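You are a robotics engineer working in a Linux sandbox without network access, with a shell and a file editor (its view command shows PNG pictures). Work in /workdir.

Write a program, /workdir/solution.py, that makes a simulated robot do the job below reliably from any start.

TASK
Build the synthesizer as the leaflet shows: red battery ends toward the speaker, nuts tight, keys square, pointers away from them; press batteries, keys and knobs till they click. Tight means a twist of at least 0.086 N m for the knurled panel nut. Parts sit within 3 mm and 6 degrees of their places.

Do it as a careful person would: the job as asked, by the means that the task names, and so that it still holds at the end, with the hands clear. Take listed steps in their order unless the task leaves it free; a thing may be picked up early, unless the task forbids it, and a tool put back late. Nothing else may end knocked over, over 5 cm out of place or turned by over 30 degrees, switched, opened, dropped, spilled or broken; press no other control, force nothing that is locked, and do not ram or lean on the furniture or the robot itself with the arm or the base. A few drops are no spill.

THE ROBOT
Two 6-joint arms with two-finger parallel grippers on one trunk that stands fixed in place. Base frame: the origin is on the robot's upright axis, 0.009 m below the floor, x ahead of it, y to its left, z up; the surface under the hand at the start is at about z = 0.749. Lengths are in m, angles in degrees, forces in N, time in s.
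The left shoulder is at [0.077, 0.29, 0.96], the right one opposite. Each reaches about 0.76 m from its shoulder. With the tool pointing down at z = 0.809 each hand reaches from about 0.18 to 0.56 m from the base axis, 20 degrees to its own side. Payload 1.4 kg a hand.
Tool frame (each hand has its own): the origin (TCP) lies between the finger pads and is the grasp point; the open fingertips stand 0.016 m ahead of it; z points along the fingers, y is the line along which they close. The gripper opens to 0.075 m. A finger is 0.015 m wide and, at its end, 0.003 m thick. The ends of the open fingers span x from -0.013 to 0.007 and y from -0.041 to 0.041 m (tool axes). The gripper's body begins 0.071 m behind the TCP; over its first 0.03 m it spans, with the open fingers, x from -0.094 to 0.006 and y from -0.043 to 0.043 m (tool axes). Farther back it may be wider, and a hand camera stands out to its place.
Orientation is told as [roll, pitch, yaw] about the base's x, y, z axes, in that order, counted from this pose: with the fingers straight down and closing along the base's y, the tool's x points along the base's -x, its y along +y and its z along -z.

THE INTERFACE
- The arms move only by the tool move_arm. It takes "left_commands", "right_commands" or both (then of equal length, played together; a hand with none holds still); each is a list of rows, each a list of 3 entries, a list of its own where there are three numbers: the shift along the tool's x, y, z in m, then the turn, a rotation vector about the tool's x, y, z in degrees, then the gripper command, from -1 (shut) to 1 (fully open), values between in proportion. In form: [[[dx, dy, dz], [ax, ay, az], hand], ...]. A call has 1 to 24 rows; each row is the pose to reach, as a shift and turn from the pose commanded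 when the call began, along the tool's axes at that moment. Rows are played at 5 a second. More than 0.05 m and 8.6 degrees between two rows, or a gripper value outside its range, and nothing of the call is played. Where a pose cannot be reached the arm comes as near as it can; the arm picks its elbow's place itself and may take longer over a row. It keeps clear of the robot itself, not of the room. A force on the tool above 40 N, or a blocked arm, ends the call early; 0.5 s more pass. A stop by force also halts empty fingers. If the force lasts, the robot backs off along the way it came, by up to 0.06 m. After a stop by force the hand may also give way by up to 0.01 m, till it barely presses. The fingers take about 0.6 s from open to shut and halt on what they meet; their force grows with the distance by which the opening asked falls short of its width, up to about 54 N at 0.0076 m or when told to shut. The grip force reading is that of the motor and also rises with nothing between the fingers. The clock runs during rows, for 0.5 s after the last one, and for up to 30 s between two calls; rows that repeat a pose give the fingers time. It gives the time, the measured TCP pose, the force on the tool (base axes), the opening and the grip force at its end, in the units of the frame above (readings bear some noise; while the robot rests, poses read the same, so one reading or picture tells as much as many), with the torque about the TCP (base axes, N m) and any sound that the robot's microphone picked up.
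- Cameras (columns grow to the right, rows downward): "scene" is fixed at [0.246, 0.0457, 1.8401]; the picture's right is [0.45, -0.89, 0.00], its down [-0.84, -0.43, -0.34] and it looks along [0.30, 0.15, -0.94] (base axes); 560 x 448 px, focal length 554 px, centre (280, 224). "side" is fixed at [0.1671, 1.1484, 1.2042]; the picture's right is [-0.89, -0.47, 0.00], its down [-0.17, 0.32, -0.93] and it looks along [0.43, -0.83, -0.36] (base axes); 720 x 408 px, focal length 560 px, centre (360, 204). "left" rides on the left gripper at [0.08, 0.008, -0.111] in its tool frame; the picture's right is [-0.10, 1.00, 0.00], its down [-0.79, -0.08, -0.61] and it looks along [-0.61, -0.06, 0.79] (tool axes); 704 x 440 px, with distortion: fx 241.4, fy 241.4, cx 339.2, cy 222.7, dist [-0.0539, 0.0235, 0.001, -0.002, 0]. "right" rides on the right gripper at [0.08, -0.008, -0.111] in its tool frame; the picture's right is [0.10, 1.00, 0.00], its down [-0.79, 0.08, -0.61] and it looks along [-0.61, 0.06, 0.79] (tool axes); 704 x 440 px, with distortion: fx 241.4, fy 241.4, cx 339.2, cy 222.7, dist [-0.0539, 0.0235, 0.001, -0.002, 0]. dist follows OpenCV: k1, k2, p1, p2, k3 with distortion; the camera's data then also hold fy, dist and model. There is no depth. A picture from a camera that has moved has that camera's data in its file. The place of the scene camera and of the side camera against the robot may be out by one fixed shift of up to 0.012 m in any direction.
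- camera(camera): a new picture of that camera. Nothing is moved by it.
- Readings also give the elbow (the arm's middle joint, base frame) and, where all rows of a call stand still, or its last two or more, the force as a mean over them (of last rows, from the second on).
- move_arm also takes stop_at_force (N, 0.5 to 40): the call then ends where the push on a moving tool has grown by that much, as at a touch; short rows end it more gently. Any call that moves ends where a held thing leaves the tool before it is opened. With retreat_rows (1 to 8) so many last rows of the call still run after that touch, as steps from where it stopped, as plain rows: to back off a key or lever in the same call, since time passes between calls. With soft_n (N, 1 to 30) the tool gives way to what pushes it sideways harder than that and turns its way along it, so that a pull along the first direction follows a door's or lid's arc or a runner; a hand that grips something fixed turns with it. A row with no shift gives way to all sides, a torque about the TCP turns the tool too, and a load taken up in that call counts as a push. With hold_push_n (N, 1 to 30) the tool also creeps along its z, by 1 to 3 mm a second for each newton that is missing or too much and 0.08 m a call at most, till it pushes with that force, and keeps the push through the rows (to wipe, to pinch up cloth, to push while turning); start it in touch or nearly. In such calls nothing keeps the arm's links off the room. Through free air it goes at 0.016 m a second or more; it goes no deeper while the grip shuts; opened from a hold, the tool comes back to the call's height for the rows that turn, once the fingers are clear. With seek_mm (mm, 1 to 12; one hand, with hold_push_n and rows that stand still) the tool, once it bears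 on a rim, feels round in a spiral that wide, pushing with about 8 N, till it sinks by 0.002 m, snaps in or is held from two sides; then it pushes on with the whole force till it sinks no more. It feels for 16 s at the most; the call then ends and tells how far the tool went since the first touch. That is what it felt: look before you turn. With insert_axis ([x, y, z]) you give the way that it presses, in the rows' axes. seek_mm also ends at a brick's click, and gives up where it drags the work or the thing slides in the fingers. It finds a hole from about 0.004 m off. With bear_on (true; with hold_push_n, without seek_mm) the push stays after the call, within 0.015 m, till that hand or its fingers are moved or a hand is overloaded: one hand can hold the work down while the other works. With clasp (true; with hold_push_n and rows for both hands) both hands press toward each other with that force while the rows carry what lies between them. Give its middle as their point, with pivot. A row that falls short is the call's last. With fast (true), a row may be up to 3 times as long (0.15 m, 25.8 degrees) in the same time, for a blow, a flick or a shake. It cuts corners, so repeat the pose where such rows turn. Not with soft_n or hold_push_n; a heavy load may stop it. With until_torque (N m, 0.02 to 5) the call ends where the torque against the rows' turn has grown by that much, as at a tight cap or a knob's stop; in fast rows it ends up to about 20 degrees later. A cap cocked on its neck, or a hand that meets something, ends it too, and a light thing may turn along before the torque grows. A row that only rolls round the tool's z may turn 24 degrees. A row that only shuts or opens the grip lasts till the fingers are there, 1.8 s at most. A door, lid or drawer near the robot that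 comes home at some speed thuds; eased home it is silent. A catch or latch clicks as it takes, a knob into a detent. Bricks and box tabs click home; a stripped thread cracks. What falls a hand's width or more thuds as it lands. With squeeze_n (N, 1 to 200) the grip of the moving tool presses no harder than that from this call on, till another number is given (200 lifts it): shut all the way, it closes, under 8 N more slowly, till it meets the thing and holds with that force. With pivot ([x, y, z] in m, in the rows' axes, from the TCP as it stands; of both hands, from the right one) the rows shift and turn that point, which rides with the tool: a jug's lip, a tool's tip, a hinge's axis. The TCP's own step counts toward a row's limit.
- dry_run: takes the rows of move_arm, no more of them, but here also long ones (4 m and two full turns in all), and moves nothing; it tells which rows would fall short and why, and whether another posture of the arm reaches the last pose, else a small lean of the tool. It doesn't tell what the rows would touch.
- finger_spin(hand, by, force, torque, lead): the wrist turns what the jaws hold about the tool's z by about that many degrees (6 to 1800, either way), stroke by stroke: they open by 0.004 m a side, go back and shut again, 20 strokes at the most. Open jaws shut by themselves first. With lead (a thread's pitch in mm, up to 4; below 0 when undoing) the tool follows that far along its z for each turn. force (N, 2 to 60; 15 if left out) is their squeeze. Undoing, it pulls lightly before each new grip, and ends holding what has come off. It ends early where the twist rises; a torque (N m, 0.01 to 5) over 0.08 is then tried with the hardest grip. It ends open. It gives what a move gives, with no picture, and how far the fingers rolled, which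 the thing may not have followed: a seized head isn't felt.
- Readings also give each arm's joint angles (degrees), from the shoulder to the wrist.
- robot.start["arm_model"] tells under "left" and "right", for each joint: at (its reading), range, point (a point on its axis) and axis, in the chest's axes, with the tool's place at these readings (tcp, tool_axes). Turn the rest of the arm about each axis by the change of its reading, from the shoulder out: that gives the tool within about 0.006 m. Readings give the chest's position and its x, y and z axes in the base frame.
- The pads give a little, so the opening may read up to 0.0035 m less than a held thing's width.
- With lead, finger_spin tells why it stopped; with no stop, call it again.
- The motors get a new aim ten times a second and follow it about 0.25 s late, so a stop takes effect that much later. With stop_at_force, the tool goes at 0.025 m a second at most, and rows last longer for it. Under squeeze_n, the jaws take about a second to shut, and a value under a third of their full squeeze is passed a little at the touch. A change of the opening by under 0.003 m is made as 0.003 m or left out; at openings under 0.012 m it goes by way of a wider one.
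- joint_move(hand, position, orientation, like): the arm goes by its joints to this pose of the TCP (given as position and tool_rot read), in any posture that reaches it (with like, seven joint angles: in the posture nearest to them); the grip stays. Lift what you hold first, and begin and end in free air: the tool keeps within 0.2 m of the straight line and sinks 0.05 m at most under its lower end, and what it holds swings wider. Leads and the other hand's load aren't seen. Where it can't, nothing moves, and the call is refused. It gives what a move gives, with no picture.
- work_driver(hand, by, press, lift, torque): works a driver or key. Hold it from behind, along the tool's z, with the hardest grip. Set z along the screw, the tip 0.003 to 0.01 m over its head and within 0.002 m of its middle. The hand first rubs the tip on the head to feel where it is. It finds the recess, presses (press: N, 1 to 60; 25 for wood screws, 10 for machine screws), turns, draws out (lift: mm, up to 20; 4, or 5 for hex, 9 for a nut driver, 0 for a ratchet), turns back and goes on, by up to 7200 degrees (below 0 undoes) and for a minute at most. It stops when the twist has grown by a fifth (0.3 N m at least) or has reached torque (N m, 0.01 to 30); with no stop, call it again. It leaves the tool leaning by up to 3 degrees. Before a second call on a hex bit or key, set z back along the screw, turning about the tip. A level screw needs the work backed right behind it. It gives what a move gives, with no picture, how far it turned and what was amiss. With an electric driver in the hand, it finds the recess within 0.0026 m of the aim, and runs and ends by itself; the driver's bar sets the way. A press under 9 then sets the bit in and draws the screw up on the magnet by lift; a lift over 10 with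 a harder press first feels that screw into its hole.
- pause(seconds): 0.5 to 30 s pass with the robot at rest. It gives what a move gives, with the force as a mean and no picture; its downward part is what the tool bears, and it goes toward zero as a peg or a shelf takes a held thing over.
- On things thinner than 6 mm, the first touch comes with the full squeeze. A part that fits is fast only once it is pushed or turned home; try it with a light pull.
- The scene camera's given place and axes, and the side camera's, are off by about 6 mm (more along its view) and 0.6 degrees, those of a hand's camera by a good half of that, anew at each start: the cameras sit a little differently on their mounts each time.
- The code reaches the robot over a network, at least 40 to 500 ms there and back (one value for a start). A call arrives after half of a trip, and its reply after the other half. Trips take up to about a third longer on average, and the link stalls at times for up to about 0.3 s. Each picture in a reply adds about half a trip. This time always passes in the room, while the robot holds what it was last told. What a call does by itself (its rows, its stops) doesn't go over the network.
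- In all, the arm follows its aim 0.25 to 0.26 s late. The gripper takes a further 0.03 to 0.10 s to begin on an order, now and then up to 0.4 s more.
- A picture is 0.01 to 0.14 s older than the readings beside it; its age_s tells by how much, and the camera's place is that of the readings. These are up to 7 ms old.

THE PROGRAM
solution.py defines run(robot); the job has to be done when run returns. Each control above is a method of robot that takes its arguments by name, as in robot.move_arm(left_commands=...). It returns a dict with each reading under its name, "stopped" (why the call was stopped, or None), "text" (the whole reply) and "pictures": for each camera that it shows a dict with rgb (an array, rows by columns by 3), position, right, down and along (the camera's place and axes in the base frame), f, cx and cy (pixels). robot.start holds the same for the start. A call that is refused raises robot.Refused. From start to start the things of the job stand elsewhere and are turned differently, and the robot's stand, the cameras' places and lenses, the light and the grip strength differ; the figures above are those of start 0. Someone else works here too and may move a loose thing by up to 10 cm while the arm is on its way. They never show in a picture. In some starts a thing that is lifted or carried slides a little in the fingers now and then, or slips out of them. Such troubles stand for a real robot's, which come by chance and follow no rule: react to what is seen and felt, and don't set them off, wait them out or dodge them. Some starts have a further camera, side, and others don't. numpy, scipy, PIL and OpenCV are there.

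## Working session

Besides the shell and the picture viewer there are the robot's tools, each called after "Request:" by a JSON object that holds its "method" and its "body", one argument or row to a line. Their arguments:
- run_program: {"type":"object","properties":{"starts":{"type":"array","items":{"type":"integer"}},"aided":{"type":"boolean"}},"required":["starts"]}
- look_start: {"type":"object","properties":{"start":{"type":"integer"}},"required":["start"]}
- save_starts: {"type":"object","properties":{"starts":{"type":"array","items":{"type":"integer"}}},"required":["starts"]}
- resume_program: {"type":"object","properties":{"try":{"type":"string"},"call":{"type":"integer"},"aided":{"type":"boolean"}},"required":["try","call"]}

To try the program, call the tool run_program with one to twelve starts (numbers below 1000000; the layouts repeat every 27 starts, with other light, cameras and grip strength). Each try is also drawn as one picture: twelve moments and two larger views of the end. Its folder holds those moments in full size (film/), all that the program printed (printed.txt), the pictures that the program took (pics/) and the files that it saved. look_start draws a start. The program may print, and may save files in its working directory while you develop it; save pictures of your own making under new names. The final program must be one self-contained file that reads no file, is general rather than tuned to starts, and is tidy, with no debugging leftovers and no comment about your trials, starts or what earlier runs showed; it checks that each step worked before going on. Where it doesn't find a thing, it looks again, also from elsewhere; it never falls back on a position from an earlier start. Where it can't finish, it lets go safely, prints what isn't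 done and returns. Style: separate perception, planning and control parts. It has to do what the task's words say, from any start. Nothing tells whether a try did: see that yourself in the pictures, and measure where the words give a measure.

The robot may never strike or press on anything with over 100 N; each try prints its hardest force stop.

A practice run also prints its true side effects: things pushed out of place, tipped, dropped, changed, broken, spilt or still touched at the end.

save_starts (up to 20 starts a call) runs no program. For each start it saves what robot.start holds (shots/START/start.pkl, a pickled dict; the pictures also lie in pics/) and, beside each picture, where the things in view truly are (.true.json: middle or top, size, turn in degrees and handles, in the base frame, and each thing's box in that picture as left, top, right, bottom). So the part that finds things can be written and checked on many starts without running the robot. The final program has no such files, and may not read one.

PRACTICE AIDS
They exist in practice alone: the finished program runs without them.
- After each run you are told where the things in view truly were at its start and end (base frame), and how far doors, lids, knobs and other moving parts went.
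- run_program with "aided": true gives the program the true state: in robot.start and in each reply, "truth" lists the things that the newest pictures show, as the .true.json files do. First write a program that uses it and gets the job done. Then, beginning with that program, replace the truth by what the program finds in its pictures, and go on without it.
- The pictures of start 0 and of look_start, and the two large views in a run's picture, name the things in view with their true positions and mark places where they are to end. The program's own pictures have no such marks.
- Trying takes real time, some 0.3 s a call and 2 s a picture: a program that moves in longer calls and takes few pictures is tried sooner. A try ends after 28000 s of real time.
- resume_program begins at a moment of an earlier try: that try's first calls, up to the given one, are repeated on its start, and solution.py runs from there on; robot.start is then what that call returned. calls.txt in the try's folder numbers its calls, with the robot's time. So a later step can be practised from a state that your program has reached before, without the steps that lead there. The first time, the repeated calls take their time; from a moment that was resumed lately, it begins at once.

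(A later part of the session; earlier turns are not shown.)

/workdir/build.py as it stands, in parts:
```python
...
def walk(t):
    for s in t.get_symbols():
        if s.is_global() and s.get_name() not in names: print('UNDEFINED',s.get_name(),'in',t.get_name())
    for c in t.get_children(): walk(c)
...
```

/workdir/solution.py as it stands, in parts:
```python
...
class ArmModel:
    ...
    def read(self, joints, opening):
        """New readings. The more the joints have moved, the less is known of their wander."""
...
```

Request:
{"method": "run_program", "body": {
  "starts": [217,218,219,220,221,222,223,224,225,226]
}}

```text
start 217: the program ran to its end; ended at 2302 s after 969 calls; force stops 0; side effects: none; picture: runs/045_start217/film.png
truly, at the start (base frame, m): synthesizer plinth middle [0.47, 0.173, 0.775], turned -15.0 degrees; speaker middle [0.555, 0.404, 0.76], turned 165.0 degrees; circuit board middle [0.675, 0.399, 0.768], turned -111.0 degrees; front panel middle [0.574, -0.118, 0.762], turned -101.0 degrees; battery middle [0.544, 0.566, 0.757], turned 64.0 degrees; battery middle [0.457, 0.389, 0.757], turned -177.0 degrees; knurled panel nut middle [0.35, -0.159, 0.757], turned -2.0 degrees; knurled panel nut middle [0.336, -0.047, 0.75], turned 86.0 degrees; key cap middle [0.522, -0.093, 0.757], turned 119.0 degrees; key cap middle [0.402, 0.06, 0.752], turned 64.0 degrees; key cap middle [0.528, -0.043, 0.757], turned 105.0 degrees; key cap middle [0.486, -0.152, 0.757], turned -101.0 degrees; key cap middle [0.476, -0.201, 0.757], turned -101.0 degrees; red knob middle [0.503, 0.049, 0.751], turned 175.0 degrees; yellow knob middle [0.269, -0.109, 0.75], turned -107.0 degrees; green knob middle [0.468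, -0.06, 0.758], turned -65.0 degrees
truly, at the end (base frame, m): synthesizer plinth middle [0.343, 0.238, 0.775], turned -91.0 degrees; speaker middle [0.342, 0.169, 0.77], turned -53.0 degrees; circuit board middle [0.343, 0.238, 0.796], turned -91.0 degrees; front panel middle [0.343, 0.238, 0.795], turned -91.0 degrees; battery middle [0.344, 0.308, 0.772], turned -91.0 degrees; battery middle [0.343, 0.246, 0.772], turned -91.0 degrees; knurled panel nut middle [0.341, 0.12, 0.803], turned 130.0 degrees; knurled panel nut middle [0.345, 0.356, 0.803], turned 71.0 degrees; key cap middle [0.329, 0.238, 0.806], turned -90.0 degrees; key cap middle [0.33, 0.318, 0.806], turned 178.0 degrees; key cap middle [0.329, 0.278, 0.806], turned -91.0 degrees; key cap middle [0.328, 0.198, 0.806], turned -91.0 degrees; key cap middle [0.327, 0.158, 0.806], turned -1.0 degrees; red knob middle [0.357, 0.297, 0.806], turned -90.0 degrees; yellow knob middle [0.356, 0.257, 0.806], turned -90.0 degrees; green knob middle [0.355, 0.217, 0.806], turned -90.0 degrees

start 218: the program ran to its end; ended at 2518 s after 915 calls; force stops 0; side effects: none; picture: runs/045_start218/film.png
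truly, at the start (base frame, m): synthesizer plinth middle [0.43, 0.248, 0.771], turned 30.0 degrees; speaker middle [0.391, 0.537, 0.756], turned 42.0 degrees; circuit board middle [0.487, 0.593, 0.768], turned -85.0 degrees; front panel middle [0.539, -0.019, 0.758], turned -90.0 degrees; battery middle [0.407, 0.699, 0.753], turned -91.0 degrees; battery middle [0.255, 0.564, 0.745], turned -111.0 degrees; knurled panel nut middle [0.331, 0.03, 0.753], turned 33.0 degrees; knurled panel nut middle [0.412, -0.04, 0.753], turned 176.0 degrees; key cap middle [0.466, 0.066, 0.753], turned -82.0 degrees; key cap middle [0.459, 0.032, 0.753], turned -90.0 degrees; key cap middle [0.457, -0.071, 0.753], turned 129.0 degrees; key cap middle [0.466, -0.157, 0.749], turned 2.0 degrees; key cap middle [0.459, -0.118, 0.753], turned -90.0 degrees; red knob middle [0.34, -0.076, 0.754], turned 13.0 degrees; yellow knob middle [0.327, -0.116, 0.754], turned 178.0 degrees; green knob middle [0.367, -0.135, 0.754], turned -172.0 degrees
truly, at the end (base frame, m): synthesizer plinth middle [0.292, 0.271, 0.771], turned -91.0 degrees; speaker middle [0.291, 0.203, 0.766], turned -50.0 degrees; circuit board middle [0.292, 0.271, 0.792], turned -91.0 degrees; front panel middle [0.292, 0.27, 0.791], turned -91.0 degrees; battery middle [0.293, 0.341, 0.769], turned -91.0 degrees; battery middle [0.292, 0.279, 0.768], turned -91.0 degrees; knurled panel nut middle [0.294, 0.389, 0.799], turned 128.0 degrees; knurled panel nut middle [0.29, 0.153, 0.799], turned 31.0 degrees; key cap middle [0.28, 0.351, 0.802], turned 88.0 degrees; key cap middle [0.279, 0.311, 0.802], turned 0.0 degrees; key cap middle [0.278, 0.271, 0.802], turned 180.0 degrees; key cap middle [0.277, 0.191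, 0.802], turned -91.0 degrees; key cap middle [0.278, 0.231, 0.802], turned 0.0 degrees; red knob middle [0.306, 0.33, 0.802], turned -93.0 degrees; yellow knob middle [0.306, 0.29, 0.802], turned -90.0 degrees; green knob middle [0.305, 0.25, 0.802], turned -92.0 degrees

start 219: the program ran to its end; ended at 2123 s after 900 calls; force stops 0; side effects: none; picture: runs/045_start219/film.png
truly, at the start (base frame, m): synthesizer plinth middle [0.406, 0.155, 0.778], turned 175.0 degrees; speaker middle [0.62, 0.508, 0.763], turned -149.0 degrees; circuit board middle [0.649, 0.374, 0.775], turned -110.0 degrees; front panel middle [0.597, -0.189, 0.764], turned -99.0 degrees; battery middle [0.469, 0.409, 0.76], turned -177.0 degrees; battery middle [0.548, 0.354, 0.76], turned 109.0 degrees; knurled panel nut middle [0.446, -0.045, 0.759], turned 77.0 degrees; knurled panel nut middle [0.417, -0.077, 0.759], turned 141.0 degrees; key cap middle [0.571, -0.044, 0.755], turned -31.0 degrees; key cap middle [0.526, -0.127, 0.759], turned -99.0 degrees; key cap middle [0.549, -0.093, 0.759], turned 57.0 degrees; key cap middle [0.51, -0.226, 0.759], turned -99.0 degrees; key cap middle [0.541, -0.19, 0.759], turned 10.0 degrees; red knob middle [0.332, -0.007, 0.753], turned 69.0 degrees; yellow knob middle [0.311, -0.065, 0.753], turned 114.0 degrees; green knob middle [0.348, -0.165, 0.753], turned 2.0 degrees
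truly, at the end (base frame, m): synthesizer plinth middle [0.352, 0.166, 0.778], turned -91.0 degrees; speaker middle [0.352, 0.098, 0.773], turned 43.0 degrees; circuit board middle [0.352, 0.165, 0.799], turned -91.0 degrees; front panel middle [0.352, 0.165, 0.798], turned -91.0 degrees; battery middle [0.352, 0.236, 0.775], turned -91.0 degrees; battery middle [0.352, 0.174, 0.774], turned -91.0 degrees; knurled panel nut middle [0.353, 0.284, 0.806], turned -137.0 degrees; knurled panel nut middle [0.351, 0.048, 0.806], turned 7.0 degrees; key cap middle [0.339, 0.246, 0.808], turned 90.0 degrees; key cap middle [0.338, 0.166, 0.808], turned 0.0 degrees; key cap middle [0.338, 0.206, 0.808], turned 90.0 degrees; key cap middle [0.337, 0.086, 0.808], turned 180.0 degrees; key cap middle [0.337, 0.126, 0.808], turned 90.0 degrees; red knob middle [0.366, 0.225, 0.808], turned -89.0 degrees; yellow knob middle [0.365, 0.185, 0.808], turned -91.0 degrees; green knob middle [0.365, 0.145, 0.808], turned -90.0 degrees

start 220: the program ran to its end; ended at 1926 s after 845 calls; force stops 0; side effects: none; picture: runs/045_start220/film.png
truly, at the start (base frame, m): synthesizer plinth middle [0.391, 0.241, 0.766], turned 52.0 degrees; speaker middle [0.393, 0.465, 0.751], turned -175.0 degrees; circuit board middle [0.575, 0.526, 0.764], turned -91.0 degrees; front panel middle [0.546, -0.091, 0.753], turned -97.0 degrees; battery middle [0.394, 0.514, 0.748], turned -6.0 degrees; battery middle [0.461, 0.559, 0.748], turned 13.0 degrees; knurled panel nut middle [0.227, -0.038, 0.74], turned 165.0 degrees; knurled panel nut middle [0.292, -0.027, 0.74], turned -127.0 degrees; key cap middle [0.357, 0.08, 0.74], turned -73.0 degrees; key cap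 middle [0.473, -0.031, 0.748], turned -97.0 degrees; key cap middle [0.467, -0.081, 0.748], turned -97.0 degrees; key cap middle [0.461, -0.13, 0.748], turned -97.0 degrees; key cap middle [0.454, -0.18, 0.748], turned -97.0 degrees; red knob middle [0.415, -0.184, 0.749], turned 37.0 degrees; yellow knob middle [0.397, 0.05, 0.749], turned -121.0 degrees; green knob middle [0.23, 0.056, 0.741], turned 132.0 degrees
truly, at the end (base frame, m): synthesizer plinth middle [0.293, 0.262, 0.766], turned -91.0 degrees; speaker middle [0.292, 0.194, 0.761], turned 44.0 degrees; circuit board middle [0.293, 0.262, 0.788], turned -91.0 degrees; front panel middle [0.293, 0.262, 0.787], turned -91.0 degrees; battery middle [0.293, 0.27, 0.763], turned -91.0 degrees; battery middle [0.294, 0.332, 0.763], turned -91.0 degrees; knurled panel nut middle [0.291, 0.144, 0.795], turned 148.0 degrees; knurled panel nut middle [0.295, 0.38, 0.795], turned -21.0 degrees; key cap middle [0.28, 0.342, 0.797], turned 89.0 degrees; key cap middle [0.28, 0.302, 0.797], turned -91.0 degrees; key cap middle [0.279, 0.262, 0.797], turned -1.0 degrees; key cap middle [0.279, 0.222, 0.797], turned -90.0 degrees; key cap middle [0.278, 0.182, 0.797], turned -91.0 degrees; red knob middle [0.307, 0.322, 0.797], turned -90.0 degrees; yellow knob middle [0.306, 0.282, 0.797], turned -91.0 degrees; green knob middle [0.306, 0.242, 0.797], turned -89.0 degrees

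start 221: the program ran to its end; ended at 1897 s after 854 calls; force stops 0; side effects: none; picture: runs/045_start221/film.png
truly, at the start (base frame, m): synthesizer plinth middle [0.311, 0.236, 0.777], turned 20.0 degrees; speaker middle [0.414, 0.422, 0.762], turned -48.0 degrees; circuit board middle [0.572, 0.429, 0.772], turned 61.0 degrees; front panel middle [0.542, -0.109, 0.763], turned -96.0 degrees; battery middle [0.494, 0.569, 0.759], turned 96.0 degrees; battery middle [0.321, 0.488, 0.751], turned 4.0 degrees; knurled panel nut middle [0.361, -0.11, 0.758], turned -97.0 degrees; knurled panel nut middle [0.208, 0.036, 0.75], turned 173.0 degrees; key cap middle [0.49, -0.015, 0.758], turned 158.0 degrees; key cap middle [0.467, -0.052, 0.758], turned -96.0 degrees; key cap middle [0.486, -0.096, 0.758], turned -150.0 degrees; key cap middle [0.458, -0.151, 0.758], turned -96.0 degrees; key cap middle [0.454, -0.211, 0.758], turned -20.0 degrees; red knob middle [0.361, -0.053, 0.76], turned -61.0 degrees; yellow knob middle [0.324, -0.117, 0.76], turned -35.0 degrees; green knob middle [0.392, -0.21, 0.76], turned -173.0 degrees
truly, at the end (base frame, m): synthesizer plinth middle [0.297, 0.197, 0.777], turned -88.0 degrees; speaker middle [0.3, 0.13, 0.772], turned -104.0 degrees; circuit board middle [0.297, 0.197, 0.798], turned -88.0 degrees; front panel middle [0.297, 0.198, 0.797], turned -88.0 degrees; battery middle [0.297, 0.205, 0.773], turned -88.0 degrees; battery middle [0.295, 0.267, 0.773], turned -89.0 degrees; knurled panel nut middle [0.301, 0.079, 0.805], turned 155.0 degrees; knurled panel nut middle [0.294, 0.315, 0.805], turned 158.0 degrees; key cap middle [0.281, 0.276, 0.807], turned 1.0 degrees; key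 cap middle [0.282, 0.236, 0.807], turned 92.0 degrees; key cap middle [0.283, 0.197, 0.807], turned -88.0 degrees; key cap middle [0.284, 0.157, 0.807], turned 2.0 degrees; key cap middle [0.285, 0.117, 0.808], turned 1.0 degrees; red knob middle [0.309, 0.257, 0.807], turned -88.0 degrees; yellow knob middle [0.31, 0.217, 0.807], turned -89.0 degrees; green knob middle [0.311, 0.177, 0.807], turned -89.0 degrees

start 222: the program ran to its end; ended at 2093 s after 950 calls; force stops 0; side effects: none; picture: runs/045_start222/film.png
truly, at the start (base frame, m): synthesizer plinth middle [0.48, 0.292, 0.768], turned 66.0 degrees; speaker middle [0.262, 0.473, 0.745], turned -27.0 degrees; circuit board middle [0.543, 0.682, 0.763], turned -84.0 degrees; front panel middle [0.659, 0.027, 0.755], turned -83.0 degrees; battery middle [0.301, 0.526, 0.742], turned -37.0 degrees; battery middle [0.463, 0.485, 0.75], turned 132.0 degrees; knurled panel nut middle [0.407, 0.059, 0.743], turned 96.0 degrees; knurled panel nut middle [0.498, -0.043, 0.75], turned -179.0 degrees; key cap middle [0.567, 0.116, 0.75], turned -83.0 degrees; key cap middle [0.573, 0.066, 0.75], turned -83.0 degrees; key cap middle [0.579, 0.017, 0.75], turned -83.0 degrees; key cap middle [0.586, -0.033, 0.75], turned -83.0 degrees; key cap middle [0.592, -0.082, 0.75], turned -83.0 degrees; red knob middle [0.366, -0.073, 0.743], turned -134.0 degrees; yellow knob middle [0.534, -0.108, 0.751], turned 41.0 degrees; green knob middle [0.506, 0.044, 0.751], turned 147.0 degrees
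truly, at the end (base frame, m): synthesizer plinth middle [0.326, 0.27, 0.768], turned -91.0 degrees; speaker middle [0.326, 0.202, 0.763], turned -175.0 degrees; circuit board middle [0.326, 0.27, 0.789], turned -91.0 degrees; front panel middle [0.326, 0.27, 0.788], turned -91.0 degrees; battery middle [0.327, 0.34, 0.765], turned -91.0 degrees; battery middle [0.326, 0.278, 0.764], turned -91.0 degrees; knurled panel nut middle [0.328, 0.388, 0.796], turned -114.0 degrees; knurled panel nut middle [0.324, 0.152, 0.796], turned -142.0 degrees; key cap middle [0.313, 0.351, 0.798], turned -91.0 degrees; key cap middle [0.313, 0.311, 0.798], turned -91.0 degrees; key cap middle [0.312, 0.271, 0.798], turned 89.0 degrees; key cap middle [0.312, 0.231, 0.798], turned -1.0 degrees; key cap middle [0.311, 0.191, 0.798], turned 0.0 degrees; red knob middle [0.34, 0.33, 0.799], turned -90.0 degrees; yellow knob middle [0.34, 0.29, 0.799], turned -90.0 degrees; green knob middle [0.339, 0.25, 0.799], turned -92.0 degrees

start 223: the program ran to its end; ended at 2137 s after 878 calls; force stops 0; side effects: none; picture: runs/045_start223/film.png
truly, at the start (base frame, m): synthesizer plinth middle [0.468, 0.124, 0.765], turned -20.0 degrees; speaker middle [0.313, 0.461, 0.742], turned 55.0 degrees; circuit board middle [0.587, 0.407, 0.762], turned -97.0 degrees; front panel middle [0.604, -0.147, 0.751], turned -92.0 degrees; battery middle [0.441, 0.36, 0.747], turned 55.0 degrees; battery middle [0.397, 0.315, 0.747], turned 1.0 degrees; knurled panel nut middle [0.256, -0.163, 0.738], turned -21.0 degrees; knurled panel nut middle [0.466, -0.021, 0.746], turned -123.0 degrees; key cap middle [0.552, -0.028, 0.746], turned 77.0 degrees; key cap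 middle [0.526, -0.094, 0.746], turned -92.0 degrees; key cap middle [0.53, -0.136, 0.746], turned -175.0 degrees; key cap middle [0.522, -0.194, 0.746], turned -92.0 degrees; key cap middle [0.518, -0.289, 0.738], turned -127.0 degrees; red knob middle [0.434, -0.196, 0.748], turned 101.0 degrees; yellow knob middle [0.264, -0.075, 0.74], turned -34.0 degrees; green knob middle [0.385, -0.283, 0.74], turned 72.0 degrees
truly, at the end (base frame, m): synthesizer plinth middle [0.328, 0.126, 0.765], turned -106.0 degrees; speaker middle [0.31, 0.06, 0.76], turned 147.0 degrees; circuit board middle [0.328, 0.125, 0.786], turned -106.0 degrees; front panel middle [0.327, 0.126, 0.785], turned -105.0 degrees; battery middle [0.347, 0.193, 0.761], turned -106.0 degrees; battery middle [0.33, 0.133, 0.761], turned -106.0 degrees; knurled panel nut middle [0.296, 0.012, 0.793], turned -43.0 degrees; knurled panel nut middle [0.359, 0.239, 0.793], turned 122.0 degrees; key cap middle [0.335, 0.206, 0.795], turned 165.0 degrees; key cap middle [0.325, 0.168, 0.795], turned 75.0 degrees; key cap middle [0.314, 0.129, 0.795], turned 75.0 degrees; key cap middle [0.303, 0.091, 0.795], turned 164.0 degrees; key cap middle [0.293, 0.052, 0.795], turned -106.0 degrees; red knob middle [0.356, 0.18, 0.795], turned -106.0 degrees; yellow knob middle [0.345, 0.141, 0.795], turned -106.0 degrees; green knob middle [0.335, 0.103, 0.795], turned -105.0 degrees

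start 224: the program ran to its end; ended at 1949 s after 842 calls; force stops 0; side effects: none; picture: runs/045_start224/film.png
truly, at the start (base frame, m): synthesizer plinth middle [0.286, 0.098, 0.775], turned 17.0 degrees; speaker middle [0.36, 0.52, 0.76], turned -138.0 degrees; circuit board middle [0.58, 0.368, 0.768], turned -103.0 degrees; front panel middle [0.551, -0.152, 0.761], turned -92.0 degrees; battery middle [0.318, 0.42, 0.749], turned 87.0 degrees; battery middle [0.279, 0.425, 0.749], turned 80.0 degrees; knurled panel nut middle [0.353, -0.26, 0.756], turned -72.0 degrees; knurled panel nut middle [0.233, -0.014, 0.748], turned 27.0 degrees; key cap middle [0.453, -0.004, 0.748], turned -172.0 degrees; key cap middle [0.473, -0.099, 0.756], turned -92.0 degrees; key cap middle [0.471, -0.149, 0.756], turned -92.0 degrees; key cap middle [0.502, -0.051, 0.756], turned -157.0 degrees; key cap middle [0.483, -0.184, 0.756], turned 133.0 degrees; red knob middle [0.361, -0.193, 0.758], turned 26.0 degrees; yellow knob middle [0.306, -0.139, 0.75], turned 77.0 degrees; green knob middle [0.399, -0.126, 0.758], turned -110.0 degrees
truly, at the end (base frame, m): synthesizer plinth middle [0.279, 0.148, 0.775], turned -88.0 degrees; speaker middle [0.281, 0.08, 0.77], turned 53.0 degrees; circuit board middle [0.28, 0.148, 0.796], turned -88.0 degrees; front panel middle [0.279, 0.149, 0.795], turned -89.0 degrees; battery middle [0.279, 0.156, 0.771], turned -89.0 degrees; battery middle [0.278, 0.218, 0.771], turned -89.0 degrees; knurled panel nut middle [0.283, 0.03, 0.803], turned -75.0 degrees; knurled panel nut middle [0.276, 0.266, 0.803], turned 10.0 degrees; key cap middle [0.263, 0.228, 0.805], turned -178.0 degrees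; key cap middle [0.266, 0.148, 0.805], turned 2.0 degrees; key cap middle [0.267, 0.108, 0.805], turned 2.0 degrees; key cap middle [0.264, 0.188, 0.805], turned -88.0 degrees; key cap middle [0.268, 0.068, 0.805], turned -88.0 degrees; red knob middle [0.291, 0.208, 0.805], turned -87.0 degrees; yellow knob middle [0.292, 0.168, 0.805], turned -89.0 degrees; green knob middle [0.293, 0.128, 0.805], turned -89.0 degrees

start 225: the program ran to its end; ended at 2234 s after 957 calls; force stops 0; side effects: none; picture: runs/045_start225/film.png
truly, at the start (base frame, m): synthesizer plinth middle [0.383, 0.135, 0.769], turned 154.0 degrees; speaker middle [0.401, 0.417, 0.746], turned 10.0 degrees; circuit board middle [0.662, 0.419, 0.761], turned -112.0 degrees; front panel middle [0.634, -0.188, 0.755], turned -93.0 degrees; battery middle [0.382, 0.301, 0.743], turned 140.0 degrees; battery middle [0.436, 0.51, 0.751], turned 13.0 degrees; knurled panel nut middle [0.527, -0.109, 0.75], turned 116.0 degrees; knurled panel nut middle [0.34, -0.147, 0.742], turned -1.0 degrees; key cap middle [0.395, -0.033, 0.742], turned 46.0 degrees; key cap middle [0.466, -0.036, 0.742], turned -159.0 degrees; key cap middle [0.554, -0.162, 0.75], turned 70.0 degrees; key cap middle [0.568, -0.059, 0.75], turned -17.0 degrees; key cap middle [0.539, -0.329, 0.745], turned -19.0 degrees; red knob middle [0.321, -0.045, 0.744], turned 80.0 degrees; yellow knob middle [0.453, -0.274, 0.752], turned 151.0 degrees; green knob middle [0.499, -0.325, 0.744], turned -80.0 degrees
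truly, at the end (base frame, m): synthesizer plinth middle [0.332, 0.135, 0.769], turned -91.0 degrees; speaker middle [0.331, 0.066, 0.764], turned -66.0 degrees; circuit board middle [0.332, 0.135, 0.79], turned -91.0 degrees; front panel middle [0.332, 0.136, 0.789], turned -92.0 degrees; battery middle [0.332, 0.143, 0.765], turned -91.0 degrees; battery middle [0.334, 0.205, 0.765], turned -92.0 degrees; knurled panel nut middle [0.335, 0.253, 0.797], turned 83.0 degrees; knurled panel nut middle [0.33, 0.017, 0.797], turned -93.0 degrees; key cap middle [0.32, 0.216, 0.799], turned -91.0 degrees; key cap middle [0.319, 0.176, 0.799], turned -91.0 degrees; key cap middle [0.317, 0.096, 0.799], turned 178.0 degrees; key cap middle [0.318, 0.136, 0.799], turned -1.0 degrees; key cap middle [0.316, 0.056, 0.799], turned -1.0 degrees; red knob middle [0.347, 0.195, 0.799], turned -92.0 degrees; yellow knob middle [0.346, 0.155, 0.799], turned -90.0 degrees; green knob middle [0.345, 0.115, 0.799], turned -91.0 degrees

start 226: the program ran to its end; ended at 2039 s after 851 calls; force stops 0; side effects: none; picture: runs/045_start226/film.png
truly, at the start (base frame, m): synthesizer plinth middle [0.419, 0.316, 0.779], turned 7.0 degrees; speaker middle [0.458, 0.486, 0.764], turned -86.0 degrees; circuit board middle [0.568, 0.563, 0.776], turned -69.0 degrees; front panel middle [0.589, -0.067, 0.765], turned -91.0 degrees; battery middle [0.392, 0.57, 0.761], turned -28.0 degrees; battery middle [0.361, 0.628, 0.761], turned 28.0 degrees; knurled panel nut middle [0.376, -0.186, 0.76], turned -19.0 degrees; knurled panel nut middle [0.419, -0.187, 0.76], turned -175.0 degrees; key cap middle [0.512, 0.035, 0.76], turned -91.0 degrees; key cap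 middle [0.51, -0.015, 0.76], turned -91.0 degrees; key cap middle [0.509, -0.065, 0.76], turned -91.0 degrees; key cap middle [0.508, -0.115, 0.76], turned -91.0 degrees; key cap middle [0.507, -0.165, 0.76], turned -91.0 degrees; red knob middle [0.366, -0.134, 0.762], turned 100.0 degrees; yellow knob middle [0.328, 0.02, 0.754], turned 10.0 degrees; green knob middle [0.224, -0.021, 0.754], turned -149.0 degrees
truly, at the end (base frame, m): synthesizer plinth middle [0.296, 0.238, 0.779], turned -91.0 degrees; speaker middle [0.295, 0.17, 0.774], turned 98.0 degrees; circuit board middle [0.296, 0.238, 0.8], turned -90.0 degrees; front panel middle [0.295, 0.238, 0.799], turned -90.0 degrees; battery middle [0.296, 0.246, 0.775], turned -91.0 degrees; battery middle [0.296, 0.308, 0.775], turned -90.0 degrees; knurled panel nut middle [0.297, 0.356, 0.807], turned 152.0 degrees; knurled panel nut middle [0.295, 0.12, 0.807], turned 146.0 degrees; key cap middle [0.282, 0.318, 0.809], turned -90.0 degrees; key cap middle [0.282, 0.278, 0.809], turned -1.0 degrees; key cap middle [0.282, 0.238, 0.809], turned -1.0 degrees; key cap middle [0.281, 0.198, 0.809], turned -1.0 degrees; key cap middle [0.281, 0.158, 0.809], turned -1.0 degrees; red knob middle [0.309, 0.298, 0.809], turned -90.0 degrees; yellow knob middle [0.309, 0.258, 0.809], turned -89.0 degrees; green knob middle [0.309, 0.218, 0.809], turned -89.0 degrees
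```

```bash
cd /workdir && for d in runs/045_*; do echo "== $d: $(cat $d/printed.txt | head -5)"; done; python tools/end.py 045; cat tools/end.py; head -20 runs/045_start218/calls.txt | cut -c1-260; ls runs/045_start218
```

```text
== runs/045_start217: 
== runs/045_start218: 
== runs/045_start219: 
== runs/045_start220: 
== runs/045_start221: 
== runs/045_start222: 
== runs/045_start223: 
== runs/045_start224: 
== runs/045_start225: 
== runs/045_start226: 
# end.py BATCH : the last hand picture of each run, cut around the blue knob -> /tmp/a.png
import sys,glob,cv2,numpy as np
tiles=[]
for d in sorted(glob.glob(f'/workdir/runs/{sys.argv[1]}_start*')):
    ps=sorted(glob.glob(d+'/pics/*.png'),key=lambda p:int(p.split('/')[-1].split('_')[0]))
    im=cv2.imread(ps[-1])[55:215,235:445]; im=cv2.resize(im,None,fx=2,fy=2,interpolation=cv2.INTER_CUBIC)
    cv2.putText(im,d.split('start')[-1],(5,22),0,0.8,(0,255,255),2); tiles.append(im)
tiles+=[tiles[0]*0]*(-len(tiles)%4)
cv2.imwrite('/tmp/a.png',np.vstack([np.hstack(tiles[i:i+4]) for i in range(0,len(tiles),4)]))
1 2.0 s joint_move
2 4.0 s joint_move
3 5.7 s move_arm
4 6.1 s camera
5 9.0 s move_arm
6 9.4 s camera
7 11.8 s move_arm
8 12.2 s camera
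9 14.6 s move_arm
10 15.1 s camera
11 17.3 s move_arm
12 17.8 s camera
13 20.7 s move_arm
14 21.1 s camera
15 23.6 s move_arm
16 24.0 s camera
17 26.6 s move_arm
18 27.0 s camera
19 29.7 s move_arm
20 30.2 s camera
calls.txt
film
film.png
pics
printed.txt
solution.py
```

View /tmp/a.png

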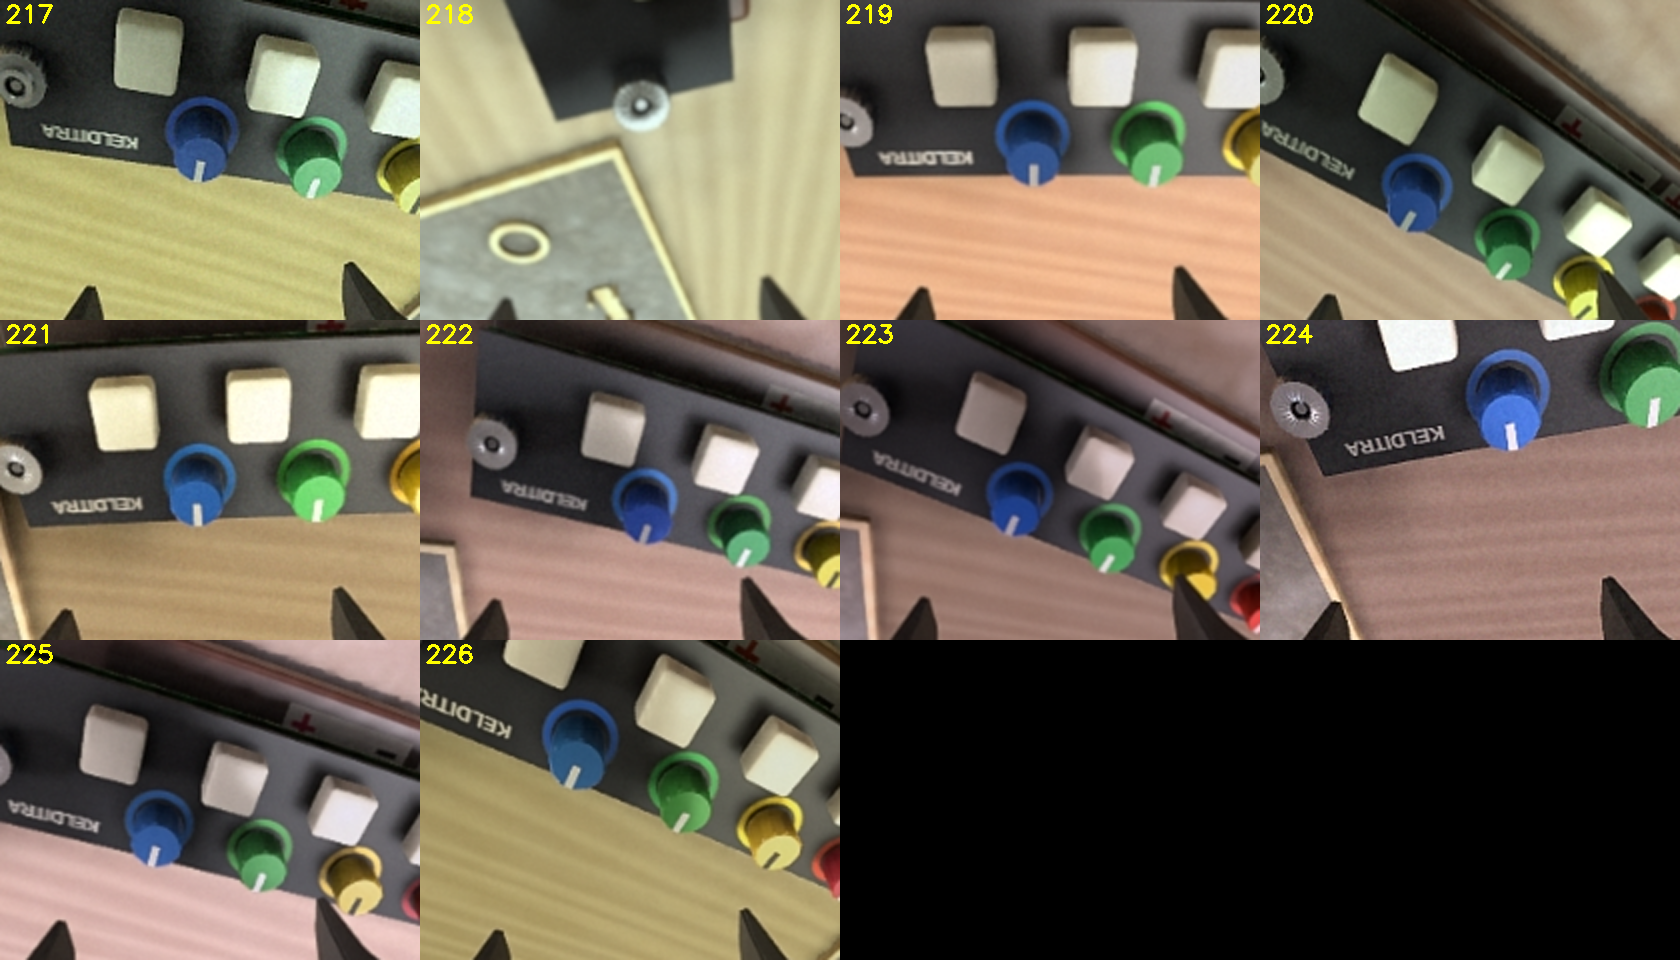

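```bash
cd /workdir && md5sum solution.py runs/045_start218/solution.py && ls runs/045_start218/pics/*.png | sed 's/.*\///' | sort -n | tail -16; tail -40 runs/045_start218/calls.txt | tr '\n' ';'
python - <<'E'
import glob,cv2,numpy as np
ps=sorted(glob.glob('/workdir/runs/045_start218/pics/*.png'),key=lambda p:int(p.split('/')[-1].split('_')[0]))[-12:]
t=[]
for p in ps:
    im=cv2.imread(p)[20:260,170:510]; im=cv2.resize(im,None,fx=1.3,fy=1.3,interpolation=cv2.INTER_CUBIC)
    cv2.putText(im,p.split('/')[-1],(5,22),0,0.7,(0,0,255),2); t.append(im)
cv2.imwrite('/tmp/b218.png',np.vstack([np.hstack(t[i:i+4]) for i in range(0,12,4)]))
E
```

```text
c7e80c9be38edfd381b35b497b408918  solution.py
c7e80c9be38edfd381b35b497b408918  runs/045_start218/solution.py
924_right.png
931_right.png
936_right.png
938_right.png
940_right.png
944_left.png
947_left.png
952_left.png
957_left.png
965_left.png
967_left.png
969_left.png
971_left.png
973_left.png
975_left.png
977_left.png
876 2419.2 s camera;877 2422.2 s move_arm;878 2422.7 s camera;879 2429.5 s move_arm;880 2431.1 s move_arm;881 2436.6 s move_arm;882 2437.1 s camera;883 2441.5 s move_arm;884 2445.3 s move_arm;885 2445.7 s camera;886 2450.1 s move_arm;887 2451.8 s move_arm;888 2453.3 s move_arm;889 2456.1 s move_arm;890 2456.5 s camera;891 2461.3 s move_arm;892 2465.1 s move_arm;893 2468.8 s move_arm;894 2469.2 s camera;895 2475.2 s move_arm;896 2476.6 s move_arm;897 2477.9 s move_arm;898 2479.2 s move_arm;899 2480.8 s move_arm;900 2482.4 s move_arm;901 2485.6 s move_arm;902 2486.0 s camera;903 2489.8 s move_arm;904 2490.3 s camera;905 2495.4 s move_arm;906 2495.8 s camera;907 2500.4 s move_arm;908 2500.8 s camera;909 2506.5 s move_arm;910 2507.0 s camera;911 2510.9 s move_arm;912 2511.4 s camera;913 2514.0 s move_arm;914 2514.4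 s camera;915 2517.5 s move_arm;
```

View /tmp/b218.png

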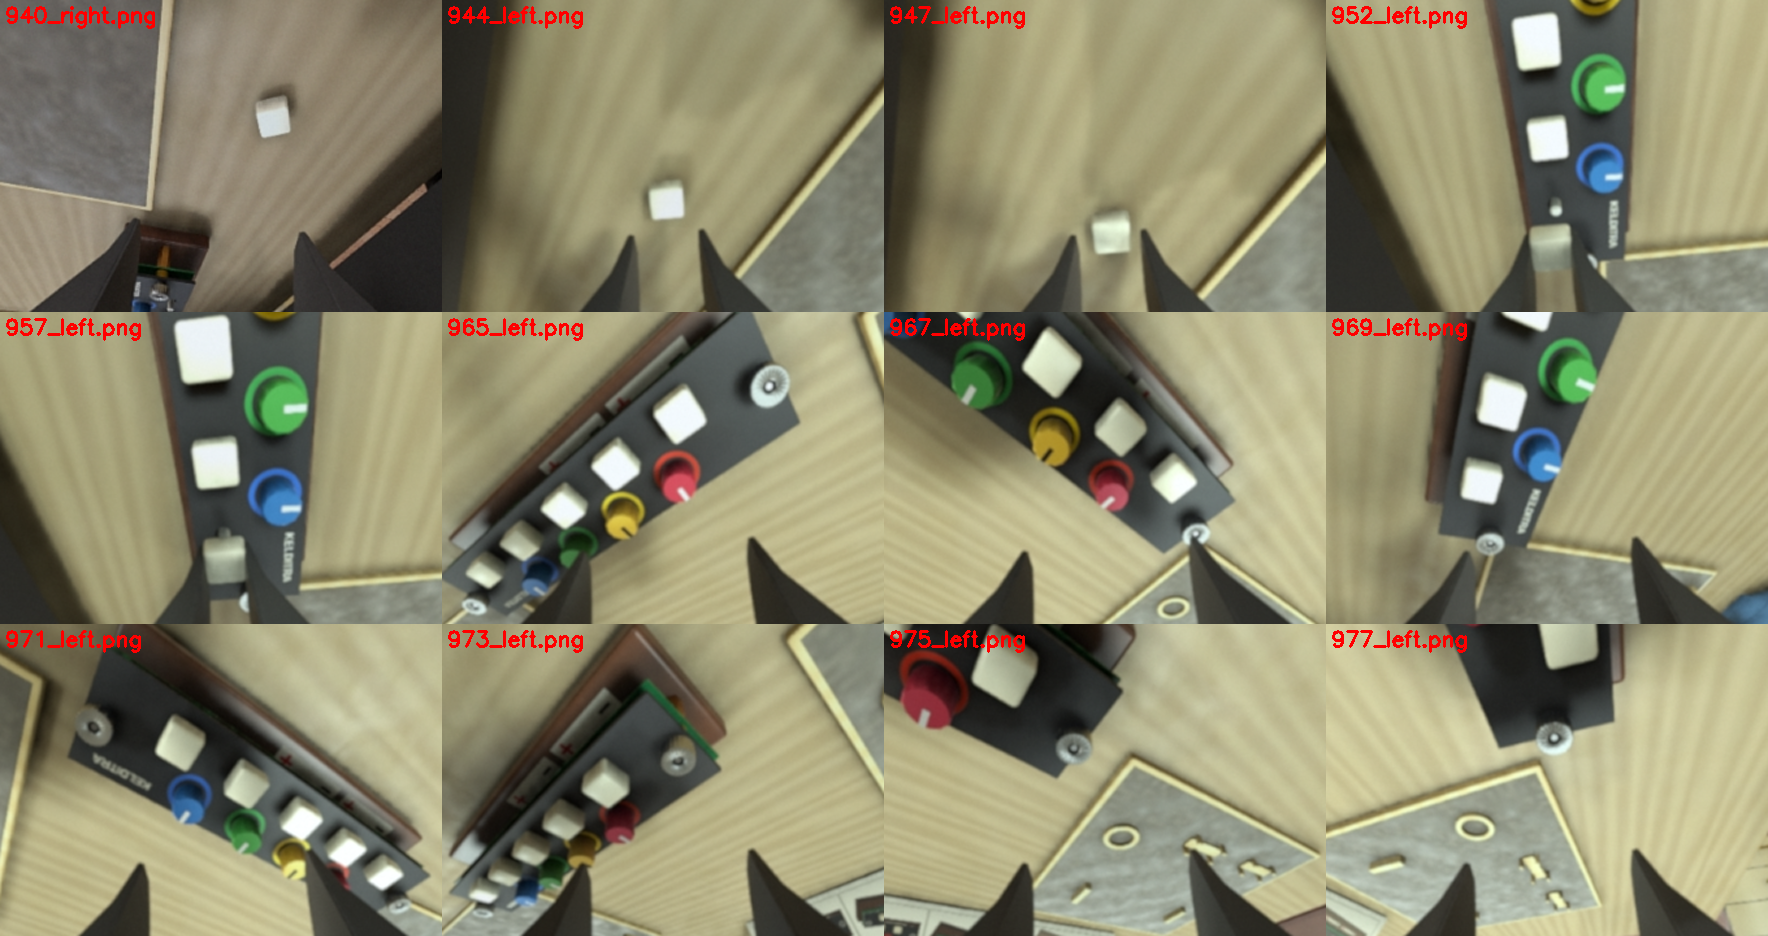

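View /workdir/runs/045_start218/film.png

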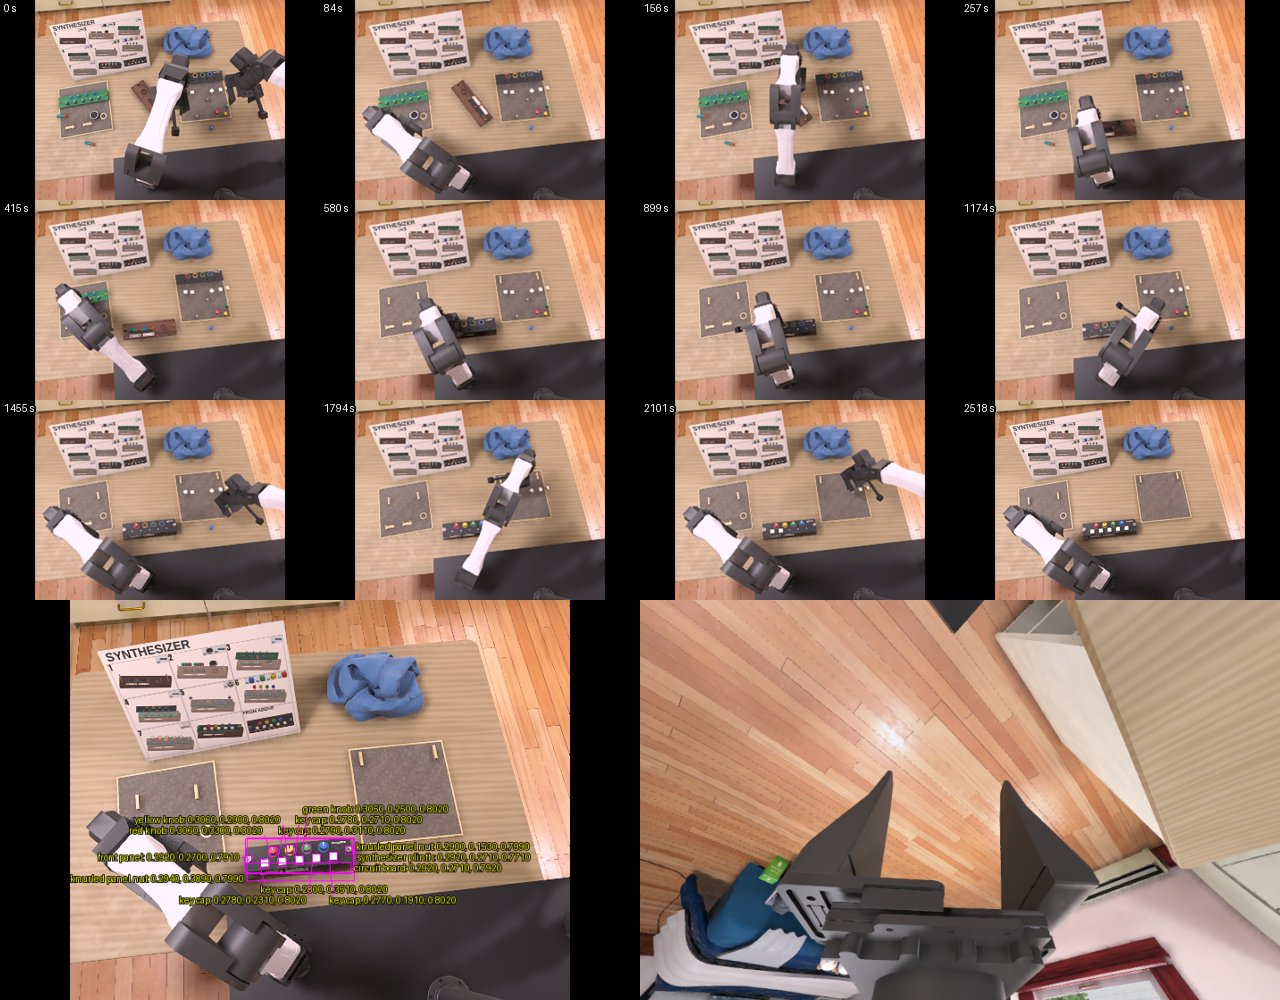

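```bash
cd /workdir && md5sum solution.py runs/045_*/solution.py | awk '{print $1}' | sort | uniq -c
grep -nE '^(import|from) ' solution.py
echo '--- prints / file access'; grep -nE 'print\(|[^_.a-z]open\(|pickle|imread|imwrite|np\.(load|save)|truth' solution.py
echo '--- trial words'; grep -niE 'todo|debug|trial|seed|start [0-9]|earlier run|practice|hack' solution.py
python - <<'E'
import ast,re
src=open('solution.py').read(); t=ast.parse(src)
names=[n.name for n in ast.walk(t) if isinstance(n,(ast.FunctionDef,ast.ClassDef))]
names+=[x.id for n in t.body if isinstance(n,ast.Assign) for g in n.targets for x in ast.walk(g) if isinstance(x,ast.Name)]
print('unused:',[n for n in set(names) if len(re.findall(r'\b'+n+r'\b',src))<2 and not n.startswith('__') and n!='run'])
E
grep -n 'NUT_TWIST' solution.py; grep -n -A22 'def wrench' solution.py
```

```text
     11 c7e80c9be38edfd381b35b497b408918
7:import contextlib
8:import functools
9:import itertools
10:import re
11:from collections import namedtuple
13:import cv2
14:import numpy as np
15:from numpy.linalg import LinAlgError, inv, norm
16:from scipy.linalg import block_diag
17:from scipy.spatial import ConvexHull
18:from scipy.spatial.transform import Rotation
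--- prints / file access
2241:                print(f"The {part.name} has clicked home, but doesn't show square on its seat.")
2362:        print(f"Stopped: {reason}. Not done:", ", ".join(part.name for part in assembly.to_do))
2367:        print("The hand could not be parked:", reason)
--- trial words
1025:        is_tray, trials = body.kind == "tray", []
1032:                    trials += [(merit, shots[index], inv(scene.table.pose) @ place) for index in nearest]
1034:        for count, (merit, shot, place) in enumerate(sorted(trials, key=lambda trial: -trial[0])):
1043:                    best = max(best, (score, shot, local), key=lambda trial: trial[0])
1080:                trial = self.examine(part, shape, views[:3], place, doubt(*deviations, place))
1081:                sunk = 6 - self.scene.gaps(trial.place[None, :3, 3], 6, part)[0]
1082:                best = max(best, trial._replace(score=trial.score - handicap - 0.1 * sunk), key=lambda sighting: sighting.score)
unused: []
283:NUT_PITCH, NUT_TRAVEL, NUT_TWIST, STROKE = 0.7, 5, 0.15, 94
2175:            tight = resisted and angle > STROKE - 35 and arm.wrench(arm.joints_for(tool(angle, -10)), NUT_TWIST)
1741:    def wrench(self, joints, twist):
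1742-        """Turns on clockwise in small steps; tells whether the wrist came to bear this twist, friction aside."""
1743-        self.play([joints] * 2, squeeze_n=200)
1744-        for _ in range(10):
1745-            self.play([self.aim + 0.7 * np.eye(6)[5]] * 2)
1746-            if np.radians((self.aim - self.model.reading - self.FRICTION)[5]) * self.STIFFNESS[5] > twist:
1747-                return True
1748-        return False
1749-
1750-
1751-# =============================================================================
1752-# The job 1: looking around
1753-# =============================================================================
1754-
1755-NUDGED = doubt((5, 5, 0), (0, 0, 3))
1756-SHOVED = doubt((25, 12, 0), (0, 0, 5))
1757-SLID = doubt(6, 14)
1758-
1759-
1760-class Lookout:
1761-    """Takes the cameras to where something is to be seen. One arm works at a time; the other waits aside."""
1762-    # Bearing and distance from the shoulder, height over the table, outward tilt.
1763-    PARKED = {"left": (50, 250, 185, 0), "right": (-50, 250, 185, 0)}
```

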